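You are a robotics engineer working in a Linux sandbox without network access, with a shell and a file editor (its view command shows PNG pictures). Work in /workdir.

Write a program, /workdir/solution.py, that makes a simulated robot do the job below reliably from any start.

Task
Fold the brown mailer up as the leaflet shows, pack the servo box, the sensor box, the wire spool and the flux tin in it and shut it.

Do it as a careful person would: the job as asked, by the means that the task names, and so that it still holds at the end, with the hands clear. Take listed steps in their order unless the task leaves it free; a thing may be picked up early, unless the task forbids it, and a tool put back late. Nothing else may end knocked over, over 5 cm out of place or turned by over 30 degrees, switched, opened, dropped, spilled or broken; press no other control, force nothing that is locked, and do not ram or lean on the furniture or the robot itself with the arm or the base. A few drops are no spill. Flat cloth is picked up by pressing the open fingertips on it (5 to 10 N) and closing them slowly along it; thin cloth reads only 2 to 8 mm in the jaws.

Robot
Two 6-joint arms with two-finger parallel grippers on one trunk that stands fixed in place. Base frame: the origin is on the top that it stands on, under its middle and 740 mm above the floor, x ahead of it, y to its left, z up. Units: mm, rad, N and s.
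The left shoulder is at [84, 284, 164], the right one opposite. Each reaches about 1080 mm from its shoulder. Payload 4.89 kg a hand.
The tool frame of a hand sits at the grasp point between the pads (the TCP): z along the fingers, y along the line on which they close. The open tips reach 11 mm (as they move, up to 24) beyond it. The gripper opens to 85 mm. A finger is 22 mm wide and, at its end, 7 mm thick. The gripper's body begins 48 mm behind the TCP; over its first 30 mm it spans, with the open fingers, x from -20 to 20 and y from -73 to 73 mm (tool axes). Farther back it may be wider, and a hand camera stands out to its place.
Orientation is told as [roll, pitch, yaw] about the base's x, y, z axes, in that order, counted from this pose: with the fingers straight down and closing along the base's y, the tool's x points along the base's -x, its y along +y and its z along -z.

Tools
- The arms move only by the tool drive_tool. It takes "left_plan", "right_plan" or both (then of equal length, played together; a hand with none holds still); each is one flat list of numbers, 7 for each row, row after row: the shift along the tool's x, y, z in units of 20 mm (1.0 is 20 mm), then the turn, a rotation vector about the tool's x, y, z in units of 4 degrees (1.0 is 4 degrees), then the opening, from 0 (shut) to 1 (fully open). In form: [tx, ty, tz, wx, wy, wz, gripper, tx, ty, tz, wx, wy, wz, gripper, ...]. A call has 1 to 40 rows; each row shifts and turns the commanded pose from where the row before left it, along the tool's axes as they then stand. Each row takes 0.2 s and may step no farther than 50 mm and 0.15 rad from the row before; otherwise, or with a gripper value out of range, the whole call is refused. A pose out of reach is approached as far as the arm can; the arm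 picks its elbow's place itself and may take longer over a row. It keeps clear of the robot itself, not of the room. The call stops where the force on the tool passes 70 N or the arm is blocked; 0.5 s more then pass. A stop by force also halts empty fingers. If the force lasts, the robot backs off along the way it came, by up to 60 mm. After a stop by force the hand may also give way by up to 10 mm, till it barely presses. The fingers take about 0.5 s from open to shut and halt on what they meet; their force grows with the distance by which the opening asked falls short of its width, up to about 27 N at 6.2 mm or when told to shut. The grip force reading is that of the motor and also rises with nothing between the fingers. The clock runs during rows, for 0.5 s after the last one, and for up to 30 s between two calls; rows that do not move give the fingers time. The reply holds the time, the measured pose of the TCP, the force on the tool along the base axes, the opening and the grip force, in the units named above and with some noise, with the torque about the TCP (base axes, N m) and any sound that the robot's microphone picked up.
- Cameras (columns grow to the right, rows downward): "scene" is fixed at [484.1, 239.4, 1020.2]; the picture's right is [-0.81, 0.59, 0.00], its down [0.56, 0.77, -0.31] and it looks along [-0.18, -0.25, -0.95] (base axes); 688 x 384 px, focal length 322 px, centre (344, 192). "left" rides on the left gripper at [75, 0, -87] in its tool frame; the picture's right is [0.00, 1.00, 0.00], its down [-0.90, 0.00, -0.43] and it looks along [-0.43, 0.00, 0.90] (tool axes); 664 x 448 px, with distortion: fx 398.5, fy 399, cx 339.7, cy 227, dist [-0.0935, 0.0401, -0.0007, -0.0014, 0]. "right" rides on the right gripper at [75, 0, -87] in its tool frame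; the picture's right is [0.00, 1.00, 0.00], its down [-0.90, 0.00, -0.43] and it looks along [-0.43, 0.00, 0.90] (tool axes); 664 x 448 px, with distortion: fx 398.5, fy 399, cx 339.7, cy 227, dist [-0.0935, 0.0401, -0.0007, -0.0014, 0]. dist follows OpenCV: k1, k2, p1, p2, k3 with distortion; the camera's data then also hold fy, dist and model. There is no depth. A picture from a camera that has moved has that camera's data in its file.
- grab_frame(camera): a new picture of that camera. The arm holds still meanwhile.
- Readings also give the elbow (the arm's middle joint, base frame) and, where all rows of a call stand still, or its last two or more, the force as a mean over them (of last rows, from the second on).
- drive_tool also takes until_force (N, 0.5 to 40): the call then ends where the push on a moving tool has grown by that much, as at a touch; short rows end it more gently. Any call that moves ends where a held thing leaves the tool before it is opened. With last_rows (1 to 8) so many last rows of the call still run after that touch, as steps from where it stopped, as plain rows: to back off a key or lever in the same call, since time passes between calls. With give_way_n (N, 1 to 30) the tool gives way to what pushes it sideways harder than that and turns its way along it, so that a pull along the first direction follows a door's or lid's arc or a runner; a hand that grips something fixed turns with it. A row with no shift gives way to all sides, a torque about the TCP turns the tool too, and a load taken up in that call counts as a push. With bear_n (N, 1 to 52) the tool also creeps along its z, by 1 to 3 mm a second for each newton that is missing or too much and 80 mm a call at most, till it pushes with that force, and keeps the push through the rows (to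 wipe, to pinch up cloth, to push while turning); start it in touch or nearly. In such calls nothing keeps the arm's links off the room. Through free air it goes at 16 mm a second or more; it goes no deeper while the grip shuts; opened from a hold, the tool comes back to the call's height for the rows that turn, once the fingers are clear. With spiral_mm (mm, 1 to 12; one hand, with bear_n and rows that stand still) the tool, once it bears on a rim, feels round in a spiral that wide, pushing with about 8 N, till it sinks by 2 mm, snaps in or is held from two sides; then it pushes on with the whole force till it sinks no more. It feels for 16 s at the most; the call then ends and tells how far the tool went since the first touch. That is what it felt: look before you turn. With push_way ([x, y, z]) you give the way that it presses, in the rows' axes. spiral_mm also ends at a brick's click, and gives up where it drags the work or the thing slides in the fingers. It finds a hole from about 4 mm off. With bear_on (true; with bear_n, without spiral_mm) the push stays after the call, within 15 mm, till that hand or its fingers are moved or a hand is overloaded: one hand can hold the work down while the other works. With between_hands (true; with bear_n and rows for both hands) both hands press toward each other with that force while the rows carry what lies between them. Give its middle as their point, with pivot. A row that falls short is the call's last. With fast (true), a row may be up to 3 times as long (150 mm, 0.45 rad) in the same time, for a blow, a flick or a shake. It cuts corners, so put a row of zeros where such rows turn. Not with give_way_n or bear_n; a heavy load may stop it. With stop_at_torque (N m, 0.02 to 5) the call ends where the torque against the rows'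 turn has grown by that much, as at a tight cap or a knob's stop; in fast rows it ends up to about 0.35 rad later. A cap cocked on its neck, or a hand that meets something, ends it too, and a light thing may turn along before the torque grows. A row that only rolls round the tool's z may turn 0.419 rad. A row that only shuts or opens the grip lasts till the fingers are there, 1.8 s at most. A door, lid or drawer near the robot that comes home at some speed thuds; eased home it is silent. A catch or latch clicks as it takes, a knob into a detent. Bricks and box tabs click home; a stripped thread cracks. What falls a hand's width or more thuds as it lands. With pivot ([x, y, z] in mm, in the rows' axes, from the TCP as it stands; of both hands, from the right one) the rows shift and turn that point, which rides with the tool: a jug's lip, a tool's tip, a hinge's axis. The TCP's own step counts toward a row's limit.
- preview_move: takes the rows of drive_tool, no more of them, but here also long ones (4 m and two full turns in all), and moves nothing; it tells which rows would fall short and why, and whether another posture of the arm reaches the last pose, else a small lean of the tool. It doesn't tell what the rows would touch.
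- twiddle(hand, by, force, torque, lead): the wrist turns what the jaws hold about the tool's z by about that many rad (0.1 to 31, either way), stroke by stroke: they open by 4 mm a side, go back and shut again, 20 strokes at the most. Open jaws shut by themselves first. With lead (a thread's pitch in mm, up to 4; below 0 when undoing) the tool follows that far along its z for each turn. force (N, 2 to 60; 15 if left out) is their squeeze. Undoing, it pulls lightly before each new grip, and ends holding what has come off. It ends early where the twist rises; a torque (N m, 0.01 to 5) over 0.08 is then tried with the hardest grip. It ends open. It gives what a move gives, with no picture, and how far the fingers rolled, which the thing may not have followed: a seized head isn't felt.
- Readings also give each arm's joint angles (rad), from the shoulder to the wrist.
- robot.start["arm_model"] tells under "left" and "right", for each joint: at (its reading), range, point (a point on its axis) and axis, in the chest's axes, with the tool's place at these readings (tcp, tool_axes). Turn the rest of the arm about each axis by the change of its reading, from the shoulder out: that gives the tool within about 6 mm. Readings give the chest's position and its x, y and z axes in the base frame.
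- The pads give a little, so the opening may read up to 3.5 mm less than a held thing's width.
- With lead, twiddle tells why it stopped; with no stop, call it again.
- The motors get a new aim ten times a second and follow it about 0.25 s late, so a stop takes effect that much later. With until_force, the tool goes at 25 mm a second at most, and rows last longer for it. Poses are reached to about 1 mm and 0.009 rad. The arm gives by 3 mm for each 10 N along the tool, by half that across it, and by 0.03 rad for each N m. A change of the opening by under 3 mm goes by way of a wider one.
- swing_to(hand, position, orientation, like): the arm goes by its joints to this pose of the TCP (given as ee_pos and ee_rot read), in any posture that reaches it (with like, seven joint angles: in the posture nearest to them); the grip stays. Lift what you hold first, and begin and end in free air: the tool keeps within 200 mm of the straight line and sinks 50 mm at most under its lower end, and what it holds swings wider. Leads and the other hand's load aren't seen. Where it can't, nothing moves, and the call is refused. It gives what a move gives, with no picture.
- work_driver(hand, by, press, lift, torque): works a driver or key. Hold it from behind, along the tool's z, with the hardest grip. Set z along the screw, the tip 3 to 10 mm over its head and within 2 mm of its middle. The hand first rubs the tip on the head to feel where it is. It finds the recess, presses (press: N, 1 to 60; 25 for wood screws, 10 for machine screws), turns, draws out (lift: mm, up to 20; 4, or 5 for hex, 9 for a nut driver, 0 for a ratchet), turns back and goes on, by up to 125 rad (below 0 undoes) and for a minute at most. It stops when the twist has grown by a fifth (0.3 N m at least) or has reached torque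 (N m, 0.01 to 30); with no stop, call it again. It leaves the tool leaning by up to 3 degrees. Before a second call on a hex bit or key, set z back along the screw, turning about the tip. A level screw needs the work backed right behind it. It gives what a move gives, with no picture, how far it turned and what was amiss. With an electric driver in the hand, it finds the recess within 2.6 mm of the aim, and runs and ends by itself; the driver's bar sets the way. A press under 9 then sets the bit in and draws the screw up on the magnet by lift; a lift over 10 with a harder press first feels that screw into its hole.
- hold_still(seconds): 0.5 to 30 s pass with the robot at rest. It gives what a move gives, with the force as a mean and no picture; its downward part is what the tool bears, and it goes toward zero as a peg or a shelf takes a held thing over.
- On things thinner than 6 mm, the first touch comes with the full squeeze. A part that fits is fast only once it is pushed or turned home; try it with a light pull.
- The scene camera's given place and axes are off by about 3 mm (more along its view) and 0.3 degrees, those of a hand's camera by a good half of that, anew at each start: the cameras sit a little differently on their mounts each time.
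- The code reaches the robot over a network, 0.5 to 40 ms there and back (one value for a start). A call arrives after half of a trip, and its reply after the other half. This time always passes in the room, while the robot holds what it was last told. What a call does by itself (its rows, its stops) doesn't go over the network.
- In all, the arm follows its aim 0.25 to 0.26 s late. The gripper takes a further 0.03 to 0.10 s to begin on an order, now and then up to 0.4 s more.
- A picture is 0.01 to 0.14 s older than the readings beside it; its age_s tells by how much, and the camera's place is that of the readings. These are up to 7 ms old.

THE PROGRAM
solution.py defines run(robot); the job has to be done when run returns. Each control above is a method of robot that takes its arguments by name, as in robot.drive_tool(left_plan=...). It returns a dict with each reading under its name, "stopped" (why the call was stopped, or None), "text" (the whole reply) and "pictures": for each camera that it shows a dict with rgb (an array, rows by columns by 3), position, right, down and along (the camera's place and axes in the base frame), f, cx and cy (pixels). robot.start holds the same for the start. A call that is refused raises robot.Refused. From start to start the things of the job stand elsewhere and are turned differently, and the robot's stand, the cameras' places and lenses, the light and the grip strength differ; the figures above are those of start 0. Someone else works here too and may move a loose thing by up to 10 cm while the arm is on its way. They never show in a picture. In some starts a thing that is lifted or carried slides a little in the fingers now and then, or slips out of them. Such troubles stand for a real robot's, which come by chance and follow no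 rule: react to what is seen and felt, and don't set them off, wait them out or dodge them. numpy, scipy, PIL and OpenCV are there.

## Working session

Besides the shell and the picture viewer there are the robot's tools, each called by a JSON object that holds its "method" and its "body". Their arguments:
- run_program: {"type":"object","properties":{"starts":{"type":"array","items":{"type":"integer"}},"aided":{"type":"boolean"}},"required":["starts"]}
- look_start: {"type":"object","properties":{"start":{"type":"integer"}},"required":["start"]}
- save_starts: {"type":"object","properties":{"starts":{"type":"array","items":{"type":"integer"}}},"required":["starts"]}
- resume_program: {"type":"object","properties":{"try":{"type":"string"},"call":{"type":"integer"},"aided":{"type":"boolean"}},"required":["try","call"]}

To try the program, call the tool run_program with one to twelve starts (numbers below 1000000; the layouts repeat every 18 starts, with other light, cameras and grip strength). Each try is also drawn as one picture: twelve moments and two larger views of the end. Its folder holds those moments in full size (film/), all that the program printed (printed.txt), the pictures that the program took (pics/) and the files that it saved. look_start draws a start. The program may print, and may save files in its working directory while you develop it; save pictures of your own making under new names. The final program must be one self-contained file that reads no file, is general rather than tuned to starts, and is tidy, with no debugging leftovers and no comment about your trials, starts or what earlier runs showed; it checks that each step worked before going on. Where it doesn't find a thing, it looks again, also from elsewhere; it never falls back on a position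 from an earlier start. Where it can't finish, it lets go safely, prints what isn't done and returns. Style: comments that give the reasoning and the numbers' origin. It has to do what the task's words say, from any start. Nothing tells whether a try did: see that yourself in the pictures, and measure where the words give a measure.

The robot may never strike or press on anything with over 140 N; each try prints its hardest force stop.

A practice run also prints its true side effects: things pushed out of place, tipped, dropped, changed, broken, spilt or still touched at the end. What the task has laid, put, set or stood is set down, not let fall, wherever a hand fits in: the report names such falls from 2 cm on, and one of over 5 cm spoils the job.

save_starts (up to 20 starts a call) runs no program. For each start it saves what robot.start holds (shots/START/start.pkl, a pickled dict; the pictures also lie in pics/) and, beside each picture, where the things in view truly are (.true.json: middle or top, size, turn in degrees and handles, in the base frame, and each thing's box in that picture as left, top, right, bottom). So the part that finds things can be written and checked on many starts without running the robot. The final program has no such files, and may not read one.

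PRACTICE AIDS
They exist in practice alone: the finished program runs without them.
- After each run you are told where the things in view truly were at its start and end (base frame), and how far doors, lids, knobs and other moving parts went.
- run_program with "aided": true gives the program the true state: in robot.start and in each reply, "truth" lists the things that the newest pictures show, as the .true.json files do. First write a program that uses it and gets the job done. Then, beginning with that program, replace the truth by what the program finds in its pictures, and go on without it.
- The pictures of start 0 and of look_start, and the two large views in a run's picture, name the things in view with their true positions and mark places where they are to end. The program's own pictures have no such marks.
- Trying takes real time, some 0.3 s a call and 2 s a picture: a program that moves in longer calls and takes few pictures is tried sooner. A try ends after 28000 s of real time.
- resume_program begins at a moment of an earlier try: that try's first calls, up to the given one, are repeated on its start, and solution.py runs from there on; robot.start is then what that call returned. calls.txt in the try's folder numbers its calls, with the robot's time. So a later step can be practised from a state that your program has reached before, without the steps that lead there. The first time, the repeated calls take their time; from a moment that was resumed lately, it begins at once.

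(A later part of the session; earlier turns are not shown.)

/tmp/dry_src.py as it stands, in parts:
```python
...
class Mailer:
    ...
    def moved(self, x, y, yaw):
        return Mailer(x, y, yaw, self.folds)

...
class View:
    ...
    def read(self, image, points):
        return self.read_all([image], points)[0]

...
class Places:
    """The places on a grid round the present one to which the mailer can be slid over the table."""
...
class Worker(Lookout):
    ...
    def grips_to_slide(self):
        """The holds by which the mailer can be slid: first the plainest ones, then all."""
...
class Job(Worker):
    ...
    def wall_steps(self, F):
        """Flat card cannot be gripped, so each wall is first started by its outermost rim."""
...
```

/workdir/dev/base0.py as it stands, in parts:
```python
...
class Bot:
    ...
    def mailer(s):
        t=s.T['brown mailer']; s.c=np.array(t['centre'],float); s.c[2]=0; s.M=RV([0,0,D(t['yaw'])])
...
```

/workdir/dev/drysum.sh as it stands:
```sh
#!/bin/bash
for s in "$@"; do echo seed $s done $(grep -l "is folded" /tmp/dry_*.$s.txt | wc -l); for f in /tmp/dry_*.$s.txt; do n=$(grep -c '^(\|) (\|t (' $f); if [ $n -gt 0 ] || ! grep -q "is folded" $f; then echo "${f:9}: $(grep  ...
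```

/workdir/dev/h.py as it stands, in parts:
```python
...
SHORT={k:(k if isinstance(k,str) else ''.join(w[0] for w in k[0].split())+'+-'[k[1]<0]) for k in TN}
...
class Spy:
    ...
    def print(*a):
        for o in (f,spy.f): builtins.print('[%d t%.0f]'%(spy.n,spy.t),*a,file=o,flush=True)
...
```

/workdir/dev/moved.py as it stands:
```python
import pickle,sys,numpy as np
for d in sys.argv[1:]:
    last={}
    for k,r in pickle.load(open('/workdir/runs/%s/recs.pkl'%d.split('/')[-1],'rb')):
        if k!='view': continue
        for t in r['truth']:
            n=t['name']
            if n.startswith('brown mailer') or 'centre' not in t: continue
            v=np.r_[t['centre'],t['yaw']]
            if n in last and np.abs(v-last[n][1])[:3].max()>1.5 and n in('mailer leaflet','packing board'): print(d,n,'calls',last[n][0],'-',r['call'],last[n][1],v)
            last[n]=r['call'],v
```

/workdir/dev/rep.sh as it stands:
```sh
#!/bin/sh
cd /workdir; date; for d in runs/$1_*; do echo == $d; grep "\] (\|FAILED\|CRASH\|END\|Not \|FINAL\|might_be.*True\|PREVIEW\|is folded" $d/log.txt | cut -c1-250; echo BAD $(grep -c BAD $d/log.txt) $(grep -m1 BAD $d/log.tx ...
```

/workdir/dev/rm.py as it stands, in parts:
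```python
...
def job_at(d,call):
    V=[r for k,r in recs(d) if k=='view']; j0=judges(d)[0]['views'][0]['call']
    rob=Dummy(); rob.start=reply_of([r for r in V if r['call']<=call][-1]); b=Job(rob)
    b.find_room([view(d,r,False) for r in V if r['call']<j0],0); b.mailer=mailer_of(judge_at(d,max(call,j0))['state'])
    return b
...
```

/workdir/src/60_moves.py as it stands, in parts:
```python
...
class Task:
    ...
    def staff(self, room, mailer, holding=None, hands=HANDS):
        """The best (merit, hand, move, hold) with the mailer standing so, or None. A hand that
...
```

```bash
cd /workdir && dev/rep.sh 056; dev/drysum.sh 10 11 12 13
```

```text
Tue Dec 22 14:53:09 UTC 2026
== runs/056_start101
[127 t300] (the hands find no way to start the front wall)
[131 t305] (the hands find no way to start the front wall)
[211 t477] (the mailer does not look as it did)
[437 t984] (the left arm has no free way)
[524 t1146]   brought out [ 195.  -356.1  -20.1] [ 311.9 -276.7  -22.5] ('left', (90, 30, 50), 70)
[720 t1530] FINAL front=90 back=88 lid=94 tuck=85 fe+=89 be+=89 w+=93 o+=89 t+=93 i+=86 fe-=89 be-=89 w-=95 o-=89 t-=92 i-=86
[720 t1530] The mailer is folded, packed and shut.
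[720 t1530] END cpu 74 real 1197 4726 2
BAD 2 [310 t704] glance m1.00 s0.01 moved [-1.2 2. 0.1] err [-0.4 -4.2 0. ] tuck=24(+10) BAD
      2 fold the back wall
== runs/056_start106
[123 t253] (the left arm was stopped: stopped in row 5 (left hand): the force on the tool passed its limit at 70 N (the readings are from after the stop); the commanded pose is now the measured one)
[171 t336] (the mailer does not look as it did)
[483 t996]   brought out [ 194.  -413.   -25.8] [ 172.  -257.4    6.9] ('right', (-90, -45, 52), 72)
[536 t1080]   brought out [ 272.3 -457.3    0. ] [ 255.9 -426.3  -11.3] ('left', (260, -15, 38), 58)
[701 t1412] FINAL front=90 back=89 lid=92 tuck=87 fe+=89 be+=89 w+=94 o+=89 t+=92 i+=86 fe-=89 be-=89 w-=92 o-=89 t-=91 i-=87
[701 t1412] The mailer is folded, packed and shut.
[701 t1412] END cpu 46 real 1095 4734 2
BAD 0
      2 raise the back wall
      2 start the front wall
== runs/056_start72
[391 t808]   brought out [196.5 335.3   0. ] [250.1 318.7  74.3] ('right', (280, 15, 39), 59)
[556 t1128] FINAL front=89 back=89 lid=92 tuck=86 fe+=89 be+=89 w+=93 o+=89 t+=89 i+=89 fe-=90 be-=90 w-=93 o-=89 t-=93 i-=86
[556 t1128] The mailer is folded, packed and shut.
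[556 t1128] END cpu 34 real 972 4701 2
BAD 0
== runs/056_start75
[73 t143] (the mailer does not look as it did)
[116 t228] (the mailer does not look as it did)
[414 t833]   brought out [270.1 205.7 217.2] [321.7 115.1 212.7] ('left', (-90, -15, 52), 72)
[447 t881]   brought out [282.9 348.9  26.1] [361.1  89.   22.5] ('left', (-90, 15, 50), 70)
[507 t973]   brought out [208.  301.3   0. ] [308.3 223.4  31. ] ('left', (140, -30, 39), 59)
[655 t1273] FINAL front=90 back=85 lid=96 tuck=82 fe+=89 be+=89 w+=92 o+=89 t+=91 i+=87 fe-=89 be-=89 w-=93 o-=89 t-=90 i-=88
[655 t1273] The mailer is folded, packed and shut.
[655 t1273] END cpu 39 real 1058 4705 2
BAD 1 [399 t809] look err [1.5 4. 0.2] back=88(-0) o-=90(+0) t-=91(-1) i-=88(+2) BAD
== runs/056_start77
[52 t108] (the mailer does not look as it did)
[85 t178] (the hands find no way to start the tuck flap)
[90 t189] (the hands find no way to start the tuck flap)
[95 t207] (the hands find no way to start the tuck flap)
[97 t211] (the hands find no way to start the tuck flap)
[102 t227] (the hands find no way to start the tuck flap)
[104 t231] (the hands find no way to start the tuck flap)
[109 t244] (the hands find no way to start the tuck flap)
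[111 t250] (the hands find no way to start the tuck flap)
[116 t262] (the hands find no way to start the tuck flap)
[118 t268] (the hands find no way to start the tuck flap)
[123 t281] Not finished: the hands find no way to start the tuck flap.
[123 t281] Not packed: servo box, sensor box, wire spool, flux tin
[123 t281] END cpu 46 real 224 4686 2
BAD 0
== runs/056_start79
[45 t100] (the mailer does not look as it did)
[130 t254] (the mailer does not look as it did)
[459 t971]   brought out [ 59.6 277.3  93.6] [170.2 205.3 149.7] ('left', (0, -45, np.float64(34.0)), np.float64(54.0))
[635 t1310] FINAL front=89 back=89 lid=93 tuck=85 fe+=89 be+=89 w+=93 o+=89 t+=93 i+=85 fe-=89 be-=90 w-=94 o-=89 t-=92 i-=86
[635 t1310] The mailer is folded, packed and shut.
[635 t1310] END cpu 40 real 1026 4717 2
BAD 0
      2 raise the back wall
== runs/056_start91
[41 t97] (the mailer does not look as it did)
[438 t921]   brought out [ 295.8 -478.   121.5] [ 316.  -483.8  132.9] ('right', (90, -15, 50), 70)
[581 t1193] (the left hand met nothing to press on)
[638 t1294] FINAL front=89 back=87 lid=95 tuck=83 fe+=89 be+=89 w+=94 o+=89 t+=91 i+=87 fe-=89 be-=89 w-=93 o-=89 t-=89 i-=89
[638 t1294] The mailer is folded, packed and shut.
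[638 t1294] END cpu 43 real 1050 4689 2
BAD 1 [253 t567] glance m0.92 s0.01 moved [ 0.5 -1.2 -0.7] err [-2.9 -2.8 -0.3] BAD
seed 10 done 0
*.10.txt:   
seed 11 done 0
*.11.txt:   
seed 12 done 0
*.12.txt:   
seed 13 done 0
*.13.txt:   grep: /tmp/dry_*.10.txt: No such file or directory
grep: /tmp/dry_*.10.txt: No such file or directory
dev/drysum.sh: line 2: [: -gt: unary operator expected
grep: /tmp/dry_*.10.txt: No such file or directory
grep: /tmp/dry_*.10.txt: No such file or directory
grep: /tmp/dry_*.10.txt: No such file or directory
tail: cannot open '/tmp/dry_*.10.txt' for reading: No such file or directory
grep: /tmp/dry_*.11.txt: No such file or directory
grep: /tmp/dry_*.11.txt: No such file or directory
dev/drysum.sh: line 2: [: -gt: unary operator expected
grep: /tmp/dry_*.11.txt: No such file or directory
grep: /tmp/dry_*.11.txt: No such file or directory
grep: /tmp/dry_*.11.txt: No such file or directory
tail: cannot open '/tmp/dry_*.11.txt' for reading: No such file or directory
grep: /tmp/dry_*.12.txt: No such file or directory
grep: /tmp/dry_*.12.txt: No such file or directory
dev/drysum.sh: line 2: [: -gt: unary operator expected
grep: /tmp/dry_*.12.txt: No such file or directory
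grep: /tmp/dry_*.12.txt: No such file or directory
grep: /tmp/dry_*.12.txt: No such file or directory
tail: cannot open '/tmp/dry_*.12.txt' for reading: No such file or directory
grep: /tmp/dry_*.13.txt: No such file or directory
grep: /tmp/dry_*.13.txt: No such file or directory
dev/drysum.sh: line 2: [: -gt: unary operator expected
grep: /tmp/dry_*.13.txt: No such file or directory
grep: /tmp/dry_*.13.txt: No such file or directory
grep: /tmp/dry_*.13.txt: No such file or directory
tail: cannot open '/tmp/dry_*.13.txt' for reading: No such file or directory
```

```bash
cd /workdir && ls /tmp | head -30; ps aux | grep -c dry; grep -v "judge\|things" runs/056_start77/log.txt | cut -c1-200 | head -50; sed -n '/^def comfort/,$p' src/60_moves.py; cat src/65_places.py
```

```text
74_old.py
a.png
a.py
a.txt
b.png
b.py
b2.py
bash_jobs.1000
bash_tool_73bd1dd1-d01e-48cc-9070-fd9fdb68cc65
c.py
d.py
d0.txt
d1.txt
d10.txt
d11.txt
d12.txt
d14.txt
d15.txt
d16.txt
d17.txt
d2.txt
d3.txt
d31.txt
d5.txt
d6.txt
d7.txt
d8.txt
d9.txt
dry_0.1.txt
dry_0.3.txt
1
[0 t0]     room True table [-10. -70.] 0 leaflet [-189.8  -53.2] 91 [] board [275. 365.] 172 [(array([273., 366.]), -10.0)] blank [300. -90.  60.]
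[8 t16]     room True table [  0. -70.] 0 leaflet [-169.4  -38.6] 95 [] board [275. 365.] 168 [(array([273., 366.]), -10.0)] blank [300. -90.  60.]
[22 t53]     mounts [-0.6 -1.5  2.9  1.5 -0.1  0.6] [-0.9 -2.2  1.7  1.2 -0.5 -0.4]
[22 t53]     calibrated err [-0.6  0.4 -0.1]  
[25 t59]     glance m0.96 s0.00 moved [ 0.1 -0.1  0. ] err [-0.7  0.3 -0. ]  
[33 t76]     glance m0.95 s0.00 moved [ 0.6 -0.4 -0.1] err [-0.7 -0.4 -0.1]  
[34 t76]   prepared right [ -55.  -105.9   68.8] [   0.    0. -100.] hold (array([-27.,  28.,  23.]), array([   0.,    0., -100.])) cpu 5 real 55 mem 246
[34 t76] start the front wall
[45 t97]     look err [ 0.4 -0.2 -0.1] front=22(-0) 
[52 t108]     glance m0.76 s0.32 moved [0. 0. 0.] err [ 0.4 -0.2 -0.1]  
[52 t108] (the mailer does not look as it did)
[54 t113]     look err [-0.1 -0.4 -0.1]  
[56 t121]     glance m0.98 s0.01 moved [-1.1 -0.2 -0.1] err [-0.8  0.5 -0.3]  
[64 t131]     glance m0.86 s0.00 moved [ 0.9 -0.3  0. ] err [-1.1  0.4 -0.3]  
[65 t131]   prepared right [  30.  -124.8   31.7] [ -0.   25.9 -96.6] hold (array([-29.6,  32.5,  25.2]), array([ 12.9, -22.4, -96.6])) cpu 6 real 94 mem 246
[65 t131] fold the front wall
[72 t156]     look err [-0.6 -0.9 -0.2] front=87(-0) fe+=-15(+0) fe-=-13(-1) 
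[72 t156]   slide left clamp [303.5 -86.   61.8] [ 219.5 -170.   331.8] 7
[79 t168]     glance m0.90 s0.00 moved [-0.2 -0.4 -0.1] err [-1.1 -0.9 -0.2]  
[85 t178] (the hands find no way to start the tuck flap)
[90 t189]     look err [-0.6  0.3  0.1]  
[90 t189] (the hands find no way to start the tuck flap)
[95 t207]     look err [-0.   0.6  0.1] front=87(-1) fe+=-13(+1) fe-=-13(+1) 
[95 t207] (the hands find no way to start the tuck flap)
[97 t211]     look err [-0.3  0.8  0.1] front=87(-1) fe+=-13(+2) fe-=-13(+1) 
[97 t211] (the hands find no way to start the tuck flap)
[102 t227]     look err [-0.2  0.7  0.1] front=87(-1) fe+=-13(+2) fe-=-13(+1) 
[102 t227] (the hands find no way to start the tuck flap)
[104 t231]     look err [-0.1  0.7  0. ] front=87(-1) fe+=-13(+2) fe-=-13(+1) 
[104 t231] (the hands find no way to start the tuck flap)
[109 t244]     look err [-0.1  0.9  0.1] front=87(-1) fe+=-13(+2) fe-=-13(+1) 
[109 t244] (the hands find no way to start the tuck flap)
[111 t250]     look err [-0.1  0.5  0. ] front=87(-1) fe+=-13(+2) fe-=-13(+2) 
[111 t250] (the hands find no way to start the tuck flap)
[116 t262]     look err [-0.1  0.6  0.1] front=87(-1) fe+=-13(+2) fe-=-13(+1) 
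[116 t262] (the hands find no way to start the tuck flap)
[118 t268]     look err [-0.1  0.5  0. ] front=87(-1) back=-0(+4) fe+=-13(+2) fe-=-13(+2) 
[118 t268] (the hands find no way to start the tuck flap)
[123 t281]     look err [0.2 0.6 0. ] front=87(-1) back=-0(+4) fe+=-13(+2) fe-=-13(+1) 
[123 t281] Not finished: the hands find no way to start the tuck flap.
[123 t281] Not packed: servo box, sensor box, wire spool, flux tin
[123 t281] The mailer is not known to be shut.
[123 t281] END cpu 46 real 224 4686 2
def comfort(slack):
    """A merit for slack: none of it rules a way out, more than 15 mm brings nothing more."""
    return np.where(slack > 0, np.minimum(slack - 15, 0) / 3, -np.inf)



# ---------------------------------------------------------------------------- choosing a place
GRID = np.array([28.0, 28.0, 15.0])  # steps in x, y and yaw
SWEEP = np.array([1.0, 1.0, 2.0])  # mm that count for one of each
WIDE_BERTH = 16.0  # mm more than the due gap that a sliding mailer keeps where it can


def roominess(room, place):
    """A merit for keeping the mailer away from the table's edges, and from the mast and the arms' feet, where little can be done with it."""
    feet = np.hypot(place[0] - ARM_BASE[0], abs(place[1]) + ARM_BASE[1])
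    return np.minimum([feet - 310, length(place[:2]) - 250, 2 * (room.on_table(place * [1, 1, 0]) - 150)], 0).sum() / 35


class Places:
    """The places on a grid round the present one to which the mailer can be slid over the table."""

    def __init__(self, room, mailer, grips, holding=None):
        # Fingertips that only press on the card can shift it a little way, and cannot turn it.
        turns, grid = (range(24), GRID) if grips[0].clamps else ([0], GRID / 2)
        cells = np.array(list(itertools.product(range(-19, 20), range(-19, 20), turns)))
        places = mailer.place + cells * grid
        self.room, self.outline, rims = room, rim_points(mailer.folds, 12), rim_points(mailer.folds)
        # From a tight spot the mailer may be taken anywhere that is no tighter.
        least = min(0, room.card_slack(mailer.origin + rims @ mailer.axes.T)) - 0.01
        free = room.on_table(places * [1, 1, 0]) >= min(75, room.on_table(mailer.origin))
        for some in (rims[::12], rims):
            chunks = np.array_split(places[free], free.sum() * len(some) // 20000 + 1)
            berth = np.concatenate([room.card_slack(placed(chunk, some)[0]) for chunk in chunks])
            free[free] = berth >= least
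        cells, self.places, narrow = cells[free], places[free], ramp(berth[berth >= least], WIDE_BERTH, 0)
        index = np.full((41, 41, 24), -1)
        index[tuple(cells.T)] = np.arange(len(cells))
        self.start = index[0, 0, 0]
        steps = np.array([step for step in itertools.product((-1, 0, 1), repeat=3) if step > (0, 0, 0)])
        neighbours = index[tuple(((cells[:, None] + steps) % index.shape).T)].T
        first, step = np.nonzero(neighbours >= 0)
        second, legs = neighbours[first, step], length(steps * grid * SWEEP)[step]
        legs = legs * (1 + narrow[first] + narrow[second])
        self.costs, self.ways = np.full(len(cells), np.inf), {}
        for hand, grip in itertools.product(HANDS, grips):
            if holding != (hand, grip) and self._slack(hand, grip, mailer.place[None], slice(None), False)[0].min() < 0:
                continue
            slack, q = self._slack(hand, grip, self.places, [1], True)
            slack = slack.min(1)
            slack[self.start] = max(slack[self.start], 1)
            good = (np.minimum(slack[first], slack[second]) > 0) & (np.abs(q[first, 0] - q[second, 0]).max(1) < 1)
            weights = legs * (1 - comfort(np.maximum(slack[second], 1)))
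            graph = csr_matrix((weights[good], (first[good], second[good])), (len(cells),) * 2)
            costs = dijkstra(graph, False, self.start) + 100 * grip.cost + (0 if holding == (hand, grip) else 250)
            self.ways.update({i: (hand, grip, graph) for i in np.flatnonzero(costs < self.costs)})
            self.costs = np.minimum(self.costs, costs)

    def _slack(self, hand, grip, places, keys, rough):
        p, axes = placed(places, grip.p[keys])
        slack, q = self.room.pose_slack(hand, p, axes[:, None] @ grip.R[keys], grip.opening, rough)[:2]
        if not grip.clamps:  # a press on card that overhangs the table would tip the mailer off
            slack = np.minimum(slack, self.room.on_table(placed(places, grip.p[3:] + TIP[2] * grip.R[3, :, 2])[0]) - 45)
        return slack, q

    def best(self, merit_at, good_enough, tries=150):
        """The (merit, hand, grip, chain of places) that leads to a place of high merit, or None.
        Places are sampled, near ones first, and later more and more around the best so far."""
        rng, best, untried = np.random.default_rng(0), None, np.isfinite(self.costs)
        for attempt in range(4 * tries):
            if not untried.any() or (best and (best[0] > good_enough or attempt > tries)):
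                break
            weights = untried / (self.costs + 100) ** 2
            if best and attempt % 2:
                offsets = self.places - self.places[best[1]]
                offsets[:, 2] = wrap(offsets[:, 2])
                weights = untried / (length(offsets * SWEEP) + 20) ** 6
            i = rng.choice(len(weights), p=weights / weights.sum())
            untried[i] = False
            merit = merit_at(self.places[i]) - self.costs[i] / 500
            if np.isfinite(merit) and (best is None or merit > best[0]):
                best = merit, i
        if best is None:
            return None
        hand, grip, graph = self.ways[best[1]]
        return best[0], hand, grip, self._chain(graph, best[1])

    def _chain(self, graph, goal):
        """Between two places a rim may cut a corner. Such legs are made dear, till the cheapest chain has no new ones."""
        checked = set()
        for _ in range(60):
            before, chain = dijkstra(graph, False, self.start, return_predecessors=True)[1], [goal]
            while chain[0] != self.start:
                chain.insert(0, before[chain[0]])
            legs = {leg if graph[leg] else leg[::-1] for leg in zip(chain, chain[1:])} - checked
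            for a, b in legs:
                way = self.places[b] - self.places[a]
                passed = placed(self.places[a] + np.linspace(0, [*way[:2], wrap(way[2])], 7), self.outline)[0]
                graph[a, b] += max(WIDE_BERTH - self.room.card_slack(passed).min(), 0) ** 2
            if not legs:
                break
            checked |= legs
        return self.places[chain]
```

View /workdir/runs/056_start77/film.png

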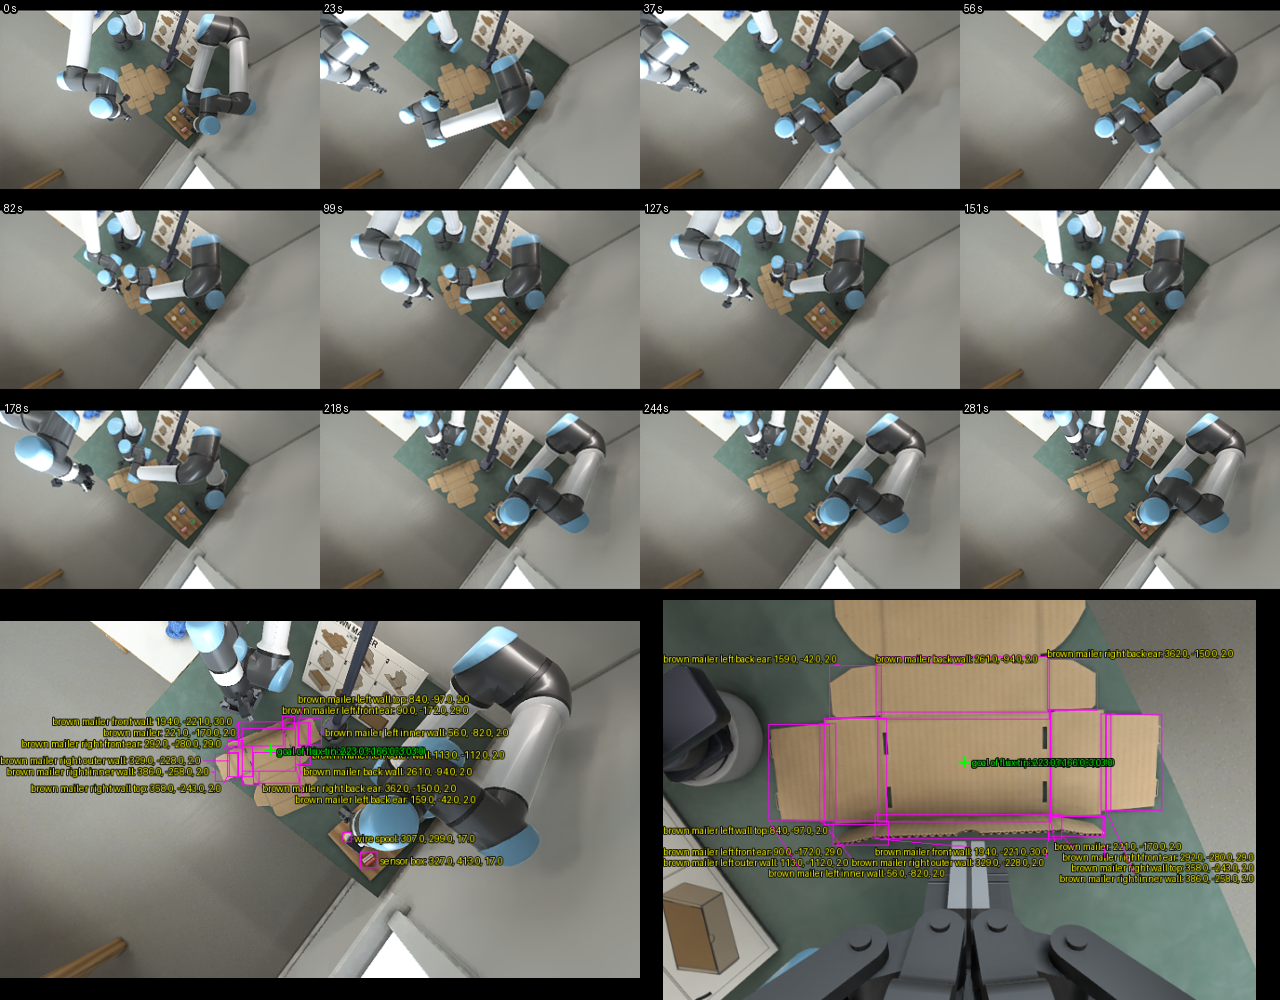

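```bash
cd /workdir && sed -n '/^def usable/,/^def comfort/p' src/60_moves.py; cat > /tmp/a.py <<'E'
exec(open('/workdir/dev/rm.py').read())
d='056_start77'; b=job_at(d,90); F=b.mailer.folds; print(b.mailer.place,{SHORT[k]:round(v) for k,v in F.items()},b.room.turn_limit)
st=list(b.wall_steps(F))[0]; T=st.task; print(st.name,len(T.moves),len(T.holds))
print(T.staff(b.room,b.mailer,None), T.staff(b.room,b.mailer.moved(219.5,-170,331.8),None))
for g in b.grips_to_slide():
    P=Places(b.room,b.mailer,g,None); ok=np.isfinite(P.costs); print(len(g),len(P.places),ok.sum(),P.places[ok].min(0),P.places[ok].max(0))
    S=[(T.staff(b.room,b.mailer.moved(*p),None) or [-99])[0] for p in P.places[ok]]; print([(p,round(s,1)) for p,s in zip(P.places[ok],S) if s>-99][:30])
E
python3 /tmp/a.py; cat dev/drymany.sh; ls -la /tmp/snap | head -3; ls /tmp/dry_*.1[0-3].txt
```

```text
def usable(holds, stages, leaning=()):
    """The card slack of holds that come in before some stages, stay through them and leave after them."""
    p, R = np.array([h.p for h in holds]), np.array([h.R for h in holds])
    openings, slack = np.array([h.opening for h in holds]), np.full(len(holds), 1e3)
    for folds, key in [(f, 3) for f in stages[::2]] + [(f, k) for f in (stages[-1], stages[0]) for k in (2, 1, 0)]:
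        slabs = {name: slab for name, slab in fold_up(folds).items() if key < 3 or name not in leaning}
        for width in np.unique(openings):
            alive = (slack > 0) & (openings == width)
            slack[alive] = np.minimum(slack[alive], card_slack(slabs, p[alive, key], R[alive, key], width))
    return slack


def swivel_costs(moves, holds):
    """Fingertips that only press on the blank resist about 1 N m, so they should be in line with the push."""
    def tips(some, key):
        return np.array([m.p[key] + TIP[2] * m.R[key, :, 2] for m in some])

    ways = unit((tips(moves, 2) - tips(moves, 1)) * [1, 1, 0] + 1e-6)
    torques = np.cross(ways[:, None], tips(holds, 3) - tips(moves, 2)[:, None])[..., 2] * [[m.newtons] for m in moves]
    return (torques / 600) ** 2 * [not hold.clamps for hold in holds]


class Choice:
    """Moves of one kind, with their costs and a few of their keys for a first sifting."""

    def __init__(self, moves, costs, keys):
        self.moves, self.costs, self.opening = moves, costs, max(m.opening for m in moves)
        self.p, self.R = np.array([m.p[keys] for m in moves]), np.array([m.R[keys] for m in moves])

    def sift(self, room, mailer, hand, among):
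        """Rough merits (minus infinity where a move is ruled out) and the arm's balls."""
        merit, among = np.full(len(self.moves), -np.inf), np.flatnonzero(among)
        q, reach = inverse_kinematics(hand, *mailer.to_base(self.p[among], self.R[among]))
        among, q = among[reach.min(1) > 0], q[reach.min(1) > 0]
        slack, balls, radii = room.arm_slack(hand, q, self.opening, rough=True)
        merit[among] = comfort(slack.min(1) + 3) - self.costs[among]
        return merit, dict(zip(among, balls)), radii


class Task:
    """The moves of a working hand and, if it needs one, the holds that go with them. Whatever
    does not depend on where the mailer stands is worked out here, once."""

    def __init__(self, moves, holds=(), leaning=(), tilt=0, fetch_from=None, sequel=None):
        """A sequel is a later task that has to be possible at the same place."""
        self.sequel = sequel
        self.held, self.tilt, self.fetch_from, self.work, self.holds = bool(holds), tilt, fetch_from, None, None
        self.stages, openings, touches = moves[0].folds, moves[0].openings, moves[0].touches
        p, R = np.array([m.p for m in moves]), np.array([m.R for m in moves])
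        slack = np.full(len(moves), 1e3)
        for k, folds in enumerate(self.stages):
            alive = slack > 0
            slack[alive] = np.minimum(slack[alive],
                                      card_slack(fold_up(folds), p[alive, k], R[alive, k], openings[k], touches) + moves[0].snug)
        keys = np.unique(np.linspace(0, len(self.stages) - 1, 5).astype(int))
        self.work = self._choice(moves, slack, keys)
        self.rims = np.array([rim_points(folds) for folds in self.stages])
        self.swept = np.vstack(self.rims[keys])
        self.ideal = -self.work.costs.min() if self.work else -np.inf
        if holds and self.work:
            self._match_holds(holds, leaning)

    @staticmethod
    def _choice(moves, slack, keys):
        costs = np.array([m.cost for m in moves]) + np.maximum(5 - slack, 0)
        return Choice([m for m, s in zip(moves, slack) if s > 0], costs[slack > 0], keys) if slack.max() > 0 else None

    def shake(self, rng, by):
        """Blur the costs, so that a way that has failed is not chosen over and over."""
        for choice in filter(None, (self.work, self.holds)):
            choice.costs = choice.costs + rng.uniform(-by, by, len(choice.costs))

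    def _match_holds(self, holds, leaning):
        self.holds = self._choice(holds, usable(holds, self.stages, leaning), [3])
        if self.holds:
            holder, radii = place_gripper(self.holds.p[:, 0], self.holds.R[:, 0], self.holds.opening, rough=True)
            worker, own = place_gripper(np.array([m.p[::2] for m in self.work.moves]),
                                        np.array([m.R[::2] for m in self.work.moves]), self.work.opening, rough=True)
            self.pair_slack = np.array([ball_gap(w.reshape(-1, 3), np.tile(own, len(w)), holder, radii)
                                        for w in worker]) - HANDS_GAP + 3
            self.pair_costs = swivel_costs(self.work.moves, self.holds.moves)
            self.ideal = (comfort(self.pair_slack) - self.pair_costs - self.work.costs[:, None] - self.holds.costs).max()

    def staff(self, room, mailer, holding=None, hands=HANDS):
        """The best (merit, hand, move, hold) with the mailer standing so, or None. A hand that
        is already holding the mailer is gladly left where it is."""
        if not self.work or (self.held and not self.holds):
            return None
        rims = mailer.origin + self.swept @ mailer.axes.T
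        if room.card_slack(rims) < -8 or (self.sequel and not self.sequel.staff(room, mailer)):
            return None
        options = [option for hand in hands for option in self._options(room, mailer, hand, holding)]
        options.sort(key=lambda option: -option[0])
        best, checked = None, {}

        def check(hand, move, rims):
            if (hand, move) not in checked:
                p, R = move.entry
                if move.clamps:
                    last = move.p[-1:], move.R[-1:]
                    p, R = (np.concatenate(a) for a in zip((p, R), tilted(*last, self.tilt), last))
                slack, q, balls, radii = room.pose_slack(hand, *mailer.to_base(p, R), move.opening)
                links = mailer.from_base(balls[:, -len(LINK_RADII):])
                slack = np.minimum(slack, ball_gap(links, LINK_RADII, rims, np.zeros(rims.shape[-2])))
                unbroken = np.abs(np.diff(q, axis=0)).max() < 2  # no joint may wrap round its stop
                checked[hand, move] = (slack.min() if unbroken else -1), balls, radii
            return checked[hand, move]

        for rough, cost, hand, move, hold in options[:30]:
            if best and rough <= best[0] + 1:
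                break
            slack, balls, radii = check(hand, move, self.rims)
            merit = comfort(slack) - cost
            if hold and slack > 0:
                hold_slack, hold_balls, hold_radii = check(OTHER[hand], hold, self.swept)
                gaps = np.r_[ball_gap(balls, radii, hold_balls[-1], hold_radii), ball_gap(balls[-1], radii, hold_balls, hold_radii)]
                merit += comfort(hold_slack) + comfort(gaps.min() - HANDS_GAP - room.caution)
            if np.isfinite(merit) and (best is None or merit > best[0]):
                best = float(merit), hand, move, hold
        haul = 0 if self.fetch_from is None else max(length(mailer.origin - self.fetch_from) - 450, 0)
        return best and (best[0] - 8 * shoulder_block(rims) - haul / 30, *best[1:])

    def _options(self, room, mailer, hand, holding):
        """The most promising (rough merit, cost, hand, move, hold) for one working hand."""
        work, holds = self.work, self.holds
        merit, work_balls, radii = work.sift(room, mailer, hand, np.ones(len(work.moves), bool))
        if not self.held:
            return [(m, work.costs[i], hand, work.moves[i], None) for i, m in enumerate(merit) if np.isfinite(m)]
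        fitting = (self.pair_slack[np.isfinite(merit)] > 0).any(0)
        if not fitting.any():
            return []
        tips = mailer.origin + (holds.p[:, 0] + 20 * holds.R[:, 0, :, 2]) @ mailer.axes.T
        hold_merit, hold_balls, _ = holds.sift(room, mailer, OTHER[hand], fitting & (room.on_table(tips) > 35))
        kept = 2.5 * np.array([holding == (OTHER[hand], h) for h in holds.moves])
        pairs = merit[:, None] + hold_merit + kept + comfort(self.pair_slack) - self.pair_costs
        best = np.argsort(-pairs, axis=None)[:200]
        rows, columns = np.unravel_index(best[np.isfinite(pairs.flat[best])], pairs.shape)
        if not len(rows):
            return []
        gaps = ball_gap(np.array([work_balls[i] for i in rows]), radii, np.array([hold_balls[j] for j in columns]), radii).min(1)
        totals = pairs[rows, columns] - comfort(self.pair_slack[rows, columns]) + comfort(gaps - HANDS_GAP + 3)
        return [(total, work.costs[i] + holds.costs[j] + self.pair_costs[i, j] - kept[j], hand, work.moves[i], holds.moves[j])
                for total, i, j in zip(totals, rows, columns) if np.isfinite(total)]


def comfort(slack):
[ 220.6 -169.5  -27.9] {'floor': 0, 'front': 87, 'back': 1, 'lid': 0, 'tuck': 0, 'fe+': -14, 'be+': 0, 'w+': 0, 'o+': 1, 't+': 0, 'i+': 0, 'fe-': -13, 'be-': 1, 'w-': 0, 'o-': 1, 't-': 0, 'i-': 0} {'left': np.float64(inf), 'right': np.float64(inf)}
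#!/bin/bash
# usage: drymany.sh SEED... ; snapshot of src is used
cd /workdir; rm -rf /tmp/snap; mkdir -p /tmp/snap; cp src/*.py /tmp/snap; cat src/*.py > /tmp/dry_src.py; sed 's#/workdir/src#/tmp/snap#g' dev/dry2.py > /tmp/dry2_snap.py
for s in "$@"; do for k in 0 1 2 3 5 6 7 8 9 10 11 12 31 14 15 16 17; do echo $k.$s; done; done | xargs -P2 -I{} sh -c 'OMP_NUM_THREADS=1 OPENBLAS_NUM_THREADS=1 nice timeout 900 python3 /tmp/dry2_snap.py {} > /tmp/dry_{}.txt 2>&1'Traceback (most recent call last):
  File "/tmp/a.py", line 3, in <module>
    st=list(b.wall_steps(F))[0]; T=st.task; print(st.name,len(T.moves),len(T.holds))
                                                              ^^^^^^^
AttributeError: 'Task' object has no attribute 'moves'
ls: cannot access '/tmp/snap': No such file or directory
ls: cannot access '/tmp/dry_*.1[0-3].txt': No such file or directory
```

```bash
cd /workdir && sed -i 's/len(T.moves),len(T.holds)/T.work and len(T.work.moves),T.holds and len(T.holds.moves)/' /tmp/a.py && python3 /tmp/a.py; grep -n "def mailer_of" -A22 src/56_fit.py; grep -n "def held_fast" -A16 src/*.py;  sed -n '/def calibrate/,$p' src/72_look.py | sed -n 8,110p
```

```text
[ 220.6 -169.5  -27.9] {'floor': 0, 'front': 87, 'back': 1, 'lid': 0, 'tuck': 0, 'fe+': -14, 'be+': 0, 'w+': 0, 'o+': 1, 't+': 0, 'i+': 0, 'fe-': -13, 'be-': 1, 'w-': 0, 'o-': 1, 't-': 0, 'i-': 0} {'left': np.float64(inf), 'right': np.float64(inf)}
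start the tuck flap 30 None
None None
12 3332 2871 [-199.4 -589.5  -27.9] [332.6 166.5 317.1]
[]
40 3332 3163 [-255.4 -589.5  -27.9] [332.6 166.5 317.1]
[]
17:def mailer_of(state):
18-    return Mailer(*state[:3], {**FLAT, **dict(zip(NAMES[1:], state[3:]))})
19-
20-
21-def spreads(place, creases, hand_cameras=0.1, special=()):
22-    """Standard deviations for a state. Cameras are rated against the scene camera's 3 mm and 0.3 degrees."""
23-    spread = np.r_[place, place, place / 2.5, np.full(SHAPE - 3, creases),
24-                   np.outer([hand_cameras, hand_cameras, 1], [3, 3, 3, 0.3, 0.3, 0.3]).ravel()]
25-    for name, value in dict(special).items():
26-        spread[SLOT[name]] = value
27-    return spread
28-
29-
30-def panel_frames(states):
31-    """The origins and axes that fold_up gives the panels, for an array of states."""
32-    axes = Rotation.from_rotvec((np.radians(states[:, 2:SHAPE, None]) * CREASE_AXES).reshape(-1, 3)).as_matrix()
33-    axes = axes.reshape(len(states), len(NAMES), 3, 3)
34-    origins = np.full(axes.shape[:3], CARD / 2)
35-    origins[:, 0, :2] = states[:, :2]
36-    for i, (parent, crease, _, _) in enumerate(PANELS.values()):
37-        if parent:
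38-            j = NAMES.index(parent)
39-            axes[:, i] = axes[:, j] @ axes[:, i]
src/30_mailer.py:117:def held_fast(folds):
src/30_mailer.py-118-    """The creases that are kept at a right angle by the box itself."""
src/30_mailer.py-119-    if shut(folds):
src/30_mailer.py-120-        return list(PANELS)[1:]
src/30_mailer.py-121-    return [name for s in SIDES if latched(folds, s) for name in double_wall(s)]
src/30_mailer.py-122-
src/30_mailer.py-123-
src/30_mailer.py-124-def rim_points(folds, spacing=40):
src/30_mailer.py-125-    """Points along the outlines of all panels, in the mailer's frame."""
src/30_mailer.py-126-    points = []
src/30_mailer.py-127-    for slab in fold_up(folds).values():
src/30_mailer.py-128-        corners = slab.corners()
src/30_mailer.py-129-        for a, b in zip(corners, np.roll(corners, -1, 0)):
src/30_mailer.py-130-            points += list(np.linspace(a, b, int(length(b - a) / spacing) + 1, endpoint=False))
src/30_mailer.py-131-    return np.array(points)
src/30_mailer.py-132-
src/30_mailer.py-133-
            with contextlib.suppress(Trouble):
                self.clear_away(OTHER[hand], (self.mailer.origin + np.outer([100, 250, 400], EZ), np.full(3, 170.0)))
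            for _ in range(3):
                with contextlib.suppress(Trouble):
                    view = self.view_mailer(state, fit.information, wanted, None, (240, 360), [hand])
                    alone = self.judge([view], [state], {}, spreads(15, 0.01))
                    if alone.match < 0.7:
                        continue
                    # Pictures from before someone moved the blank are of no use any more.
                    views = views * bool(length((alone.state - state)[:3] * [1, 1, 3]) < 14) + [view]
                    state[:3] = alone.state[:3] if len(views) == 1 else state[:3]
                    fit = refined(views, state, state, spread, (8, 6, 4, 2.5, 2, 2))
                    state[:3], self.mailer = fit.state[:3], self.mailer.moved(*fit.state[:3])
        if not views:
            raise Trouble("the blank cannot be made out")
        self.mounts.update({hand: fit.state[CAMERA_SLOTS[hand]] for hand in HANDS})

    def judge(self, views, guesses, limits, spread):
        fit = fitted(views, guesses, limits, spread)
        if borne_out(views, fit, 0.8):
            return fit
        return refitted(views, views + [self.of_mailer(self.view("scene"))], fit, guesses, limits, spread)

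    def adopt(self, state):
        mailer = mailer_of(state)
        self.mailer = mailer.folded({name: 90.0 for name in held_fast(mailer.folds)})

    def look(self, outcomes=({},), limits=None, place=4.0, keenness=2.0):
        """See what became of the mailer. Outcomes are likely changes of its folds, the likeliest first; limits are the
        ranges of the creases that may have changed, first the one that matters most and should be seen to so many degrees."""
        limits, guesses = limits or {}, [state_of(self.mailer.folded(changes)) for changes in outcomes]
        spread, views = spreads(place, 2.0, special={name: 12 for name in limits}), []
        wanted = spreads(0.9, np.inf, np.inf, {name: 5 if i else keenness for i, name in enumerate(limits)})
        wanted[CAMERA_SLOTS["scene"]] = np.inf
        fit, before = Fit(guesses[0], np.diag(spread ** -2.0), spread, 0.0), self.mailer
        try:
            for _ in range(3):
                self.adopt(fit.state)
                expected, *rivals = [np.r_[fit.state[:3], state[3:]] for state in guesses + [fit.state]]
                views.append(self.view_mailer(fit.state, fit.information, wanted, Contest(expected, rivals), earlier=views))
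                fit = self.judge(views, guesses, limits, spread)
                if fit.match > 0.75 and (fit.sigma < 2.6 * wanted).all() and (len(views) > 1 or oddity(fit.state, expected) < 0.5):
                    break
        finally:
            self.mailer = before
        if not pinned_down(fit):
            raise Lost("the mailer cannot be made out")
        self.adopt(fit.state)

    def seek_mailer(self):
        """Look all over the table for a mailer that is not where it should be."""
        views, table = [self.view("scene")], self.room.table
        for y in (-350, 0, 350):
            with contextlib.suppress(Trouble):
                views.append(self.view_points(table.at(0, y) + np.vstack([ring(300, 0, 8), ring(120, 0, 8)]), (500, 600)))
        places = np.array([(*table.at(x, y)[:2], yaw) for x in range(-375, 376, 25) for y in range(-550, 551, 25)
                           for yaw in range(0, 360, 20)])
        self.adopt(relocated([self.of_mailer(view) for view in views], state_of(self.mailer), places, 10))

    def glance(self, hand):
        """Check and sharpen what is known of the mailer, from where a hand is about to go in. Such a picture may
        show little of it, so one that does not fit is followed up by a proper look, but only once."""
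        view = self.view(hand)
        views = [self.of_mailer(view)]
        fit = fitted(views, [state_of(self.mailer)], {}, spreads(2.2, 2.0))
        if borne_out(views, fit, 0.62):
            self.adopt(fit.state)
        elif not self.doubted:
            self.doubted = True
            raise Surprise("the mailer does not look as it did")
        return view

    def might_be(self, alternatives):
        """Which of some other foldings of the shut box the pictures cannot rule out."""
        box = self.mailer.folded({"lid": 90.0, "tuck": 90.0})
        contest, possible = Contest(state_of(box), [state_of(box.folded(changes)) for changes in alternatives]), np.ones(len(alternatives), bool)

        def doubt(hand, eye, axes, shown):
            return 25 * contest.doubts(eye, self.telling(eye, shown))[possible].mean()

        for _ in range(3):
            view = self.view_from_best(box.origin + 75 * EZ, (300, 380), doubt)
            possible &= ~contest.refuted(self.of_mailer(view))
            if not possible.any():
                break
        return possible

    def support(self, point):
        """The height of what a thing at this point would stand on; None off the table."""
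        if (np.abs(self.mailer.from_base(point)[:2]) < [SIDE_X, WALL_Y]).all():
            return CARD
        if self.board.distance(point * [1, 1, 0] + EZ) < 3:
            return BOARD_TOP
        return 0.0 if self.room.on_table(point) > 0 else None

    def note_things(self, view, things=None, enough=SEEN):
        """Take over the places of those things that a view shows, and return them. Off the board they are obstacles of their own."""
        view, found = view.without(self.leaflet.corners()), []
        for thing in things or self.things:
            score, place, foot = thing.sought(view, self.support)
            if score > enough:
                if thing.place is not None:  # a box looks the same when turned by half, a round thing always
                    place[2] = thing.place[2] + (0 if thing.round else wrap(place[2] - thing.place[2], 180))
```

```bash
cd /workdir && sed -n 55,122p src/30_mailer.py; sed -n 133,165p src/30_mailer.py; grep -n "max() > CARD" src/*.py
```

```text
LID_Y, TUCK_Y, TUCK_END = 114.4, 224.1, 277.0
TOP_X, INNER_X, INNER_END = 151.3, 158.2, 214.0
DOUBLE_WALL_X = SIDE_X - (INNER_X - TOP_X) / 2
BOX_HEIGHT = WALL_HEIGHT + CARD
SIDES = (1, -1)


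def _panels():
    """name: (parent, a point of its crease, the way it points from there, outline)."""
    tuck = [(78, TUCK_Y), (78, 255), (75, 266), (67, 274), (56, TUCK_END)]
    panels = {
        "floor": (None, (0, 0), (0, 1), rectangle(-SIDE_X, SIDE_X, -WALL_Y, WALL_Y)),
        "front": ("floor", (0, -WALL_Y), (0, -1), rectangle(-EAR_X, EAR_X, -WALL_Y - WALL_HEIGHT, -WALL_Y)),
        "back": ("floor", (0, WALL_Y), (0, 1), rectangle(-EAR_X, EAR_X, WALL_Y, LID_Y)),
        "lid": ("back", (0, LID_Y), (0, 1), rectangle(-83, 83, LID_Y, TUCK_Y)),
        "tuck": ("lid", (0, TUCK_Y), (0, 1), tuck + [(-x, y) for x, y in tuck[::-1]]),
    }
    ear = np.array([(EAR_X, 60), (141.5, 60), (141.5, 97), (117, 111), (EAR_X, 112)])
    wing = np.array([(WING_X, 116), (100, 123), (110, 131), (120, 143), (132, 165), (132, 202), (WING_X, 219)])
    inner = np.array([(INNER_X, -54), (INNER_END, -51), (INNER_END, 51), (INNER_X, 54)])
    for s in SIDES:
        flip = np.array([s, 1])
        panels["front ear", s] = ("front", (s * EAR_X, -86), (s, 0), ear * flip * [1, -1])
        panels["back ear", s] = ("back", (s * EAR_X, 86), (s, 0), ear * flip)
        panels["wing", s] = ("lid", (s * WING_X, 180), (s, 0), wing * flip)
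        panels["outer", s] = ("floor", (s * SIDE_X, 0), (s, 0), rectangle(SIDE_X, TOP_X, -58, 58) * flip)
        panels["top", s] = (("outer", s), (s * TOP_X, 0), (s, 0), rectangle(TOP_X, INNER_X, -54, 54) * flip)
        panels["inner", s] = (("top", s), (s * INNER_X, 0), (s, 0), inner * flip)
    return panels


PANELS = _panels()
FLAT = {name: 0.0 for name in PANELS}


def fold_up(folds, origin=np.zeros(3), axes=np.eye(3)):
    """The panels as slabs for these crease angles. Each slab keeps the flat blank's x and y
    as its own coordinates, and its z points out of the card's inner face."""
    slabs = {}
    for name, (parent, crease, way, outline) in PANELS.items():
        if parent is None:
            slabs[name] = Slab(origin + axes[:, 2] * CARD / 2, axes, outline, CARD / 2)
        else:
            R = slabs[parent].axes @ turn((way[1], -way[0], 0), folds[name])
            slabs[name] = Slab(slabs[parent].at(*crease) - R @ [*crease, 0], R, outline, CARD / 2)
    return slabs


def double_wall(s):
    return [(name, s) for name in ("outer", "top", "inner", "front ear", "back ear")]


def latched(folds, s):
    """A side flap that is rolled in but not caught springs out to about 50 degrees."""
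    return folds["outer", s] > 78


def shut(folds):
    """So does a lid whose tuck flap is not in."""
    return folds["lid"] > 78


def held_fast(folds):
    """The creases that are kept at a right angle by the box itself."""
    if shut(folds):
        return list(PANELS)[1:]
    return [name for s in SIDES if latched(folds, s) for name in double_wall(s)]


def placed(places, points):
    """Points of the mailer's frame in the base frame, for an array of places (x, y, yaw)."""
    axes = Rotation.from_rotvec(np.radians(places[:, 2:]) * EZ).as_matrix()
    return places[:, None] * [1, 1, 0] + points @ np.swapaxes(axes, 1, 2), axes


class Mailer:
    """Where the mailer stands on the table, and how far each crease is folded."""

    def __init__(self, x, y, yaw, folds=FLAT):
        self.origin, self.yaw, self.folds = np.array([x, y, 0.0]), wrap(yaw), dict(folds)
        self.place, self.axes = np.array([x, y, self.yaw]), turn(EZ, yaw)

    def moved(self, x, y, yaw):
        return Mailer(x, y, yaw, self.folds)

    def folded(self, changes):
        return Mailer(*self.origin[:2], self.yaw, {**self.folds, **changes})

    def slabs(self):
        return fold_up(self.folds, self.origin, self.axes)

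    def to_base(self, p, R):
        return self.origin + p @ self.axes.T, self.axes @ R

    def from_base(self, p):
        return (p - self.origin) @ self.axes

src/60_moves.py:35:    raised = {name: slab for name, slab in slabs.items() if slab.corners()[:, 2].max() > CARD}
src/60_moves.py:160:    raised = [slab for slab in fold_up(moves[0].folds[0]).values() if slab.corners()[:, 2].max() > CARD]
src/74_work.py:300:        near += [slab for slab in self.mailer.slabs().values() if slab.corners()[:, 2].max() > CARD]
```

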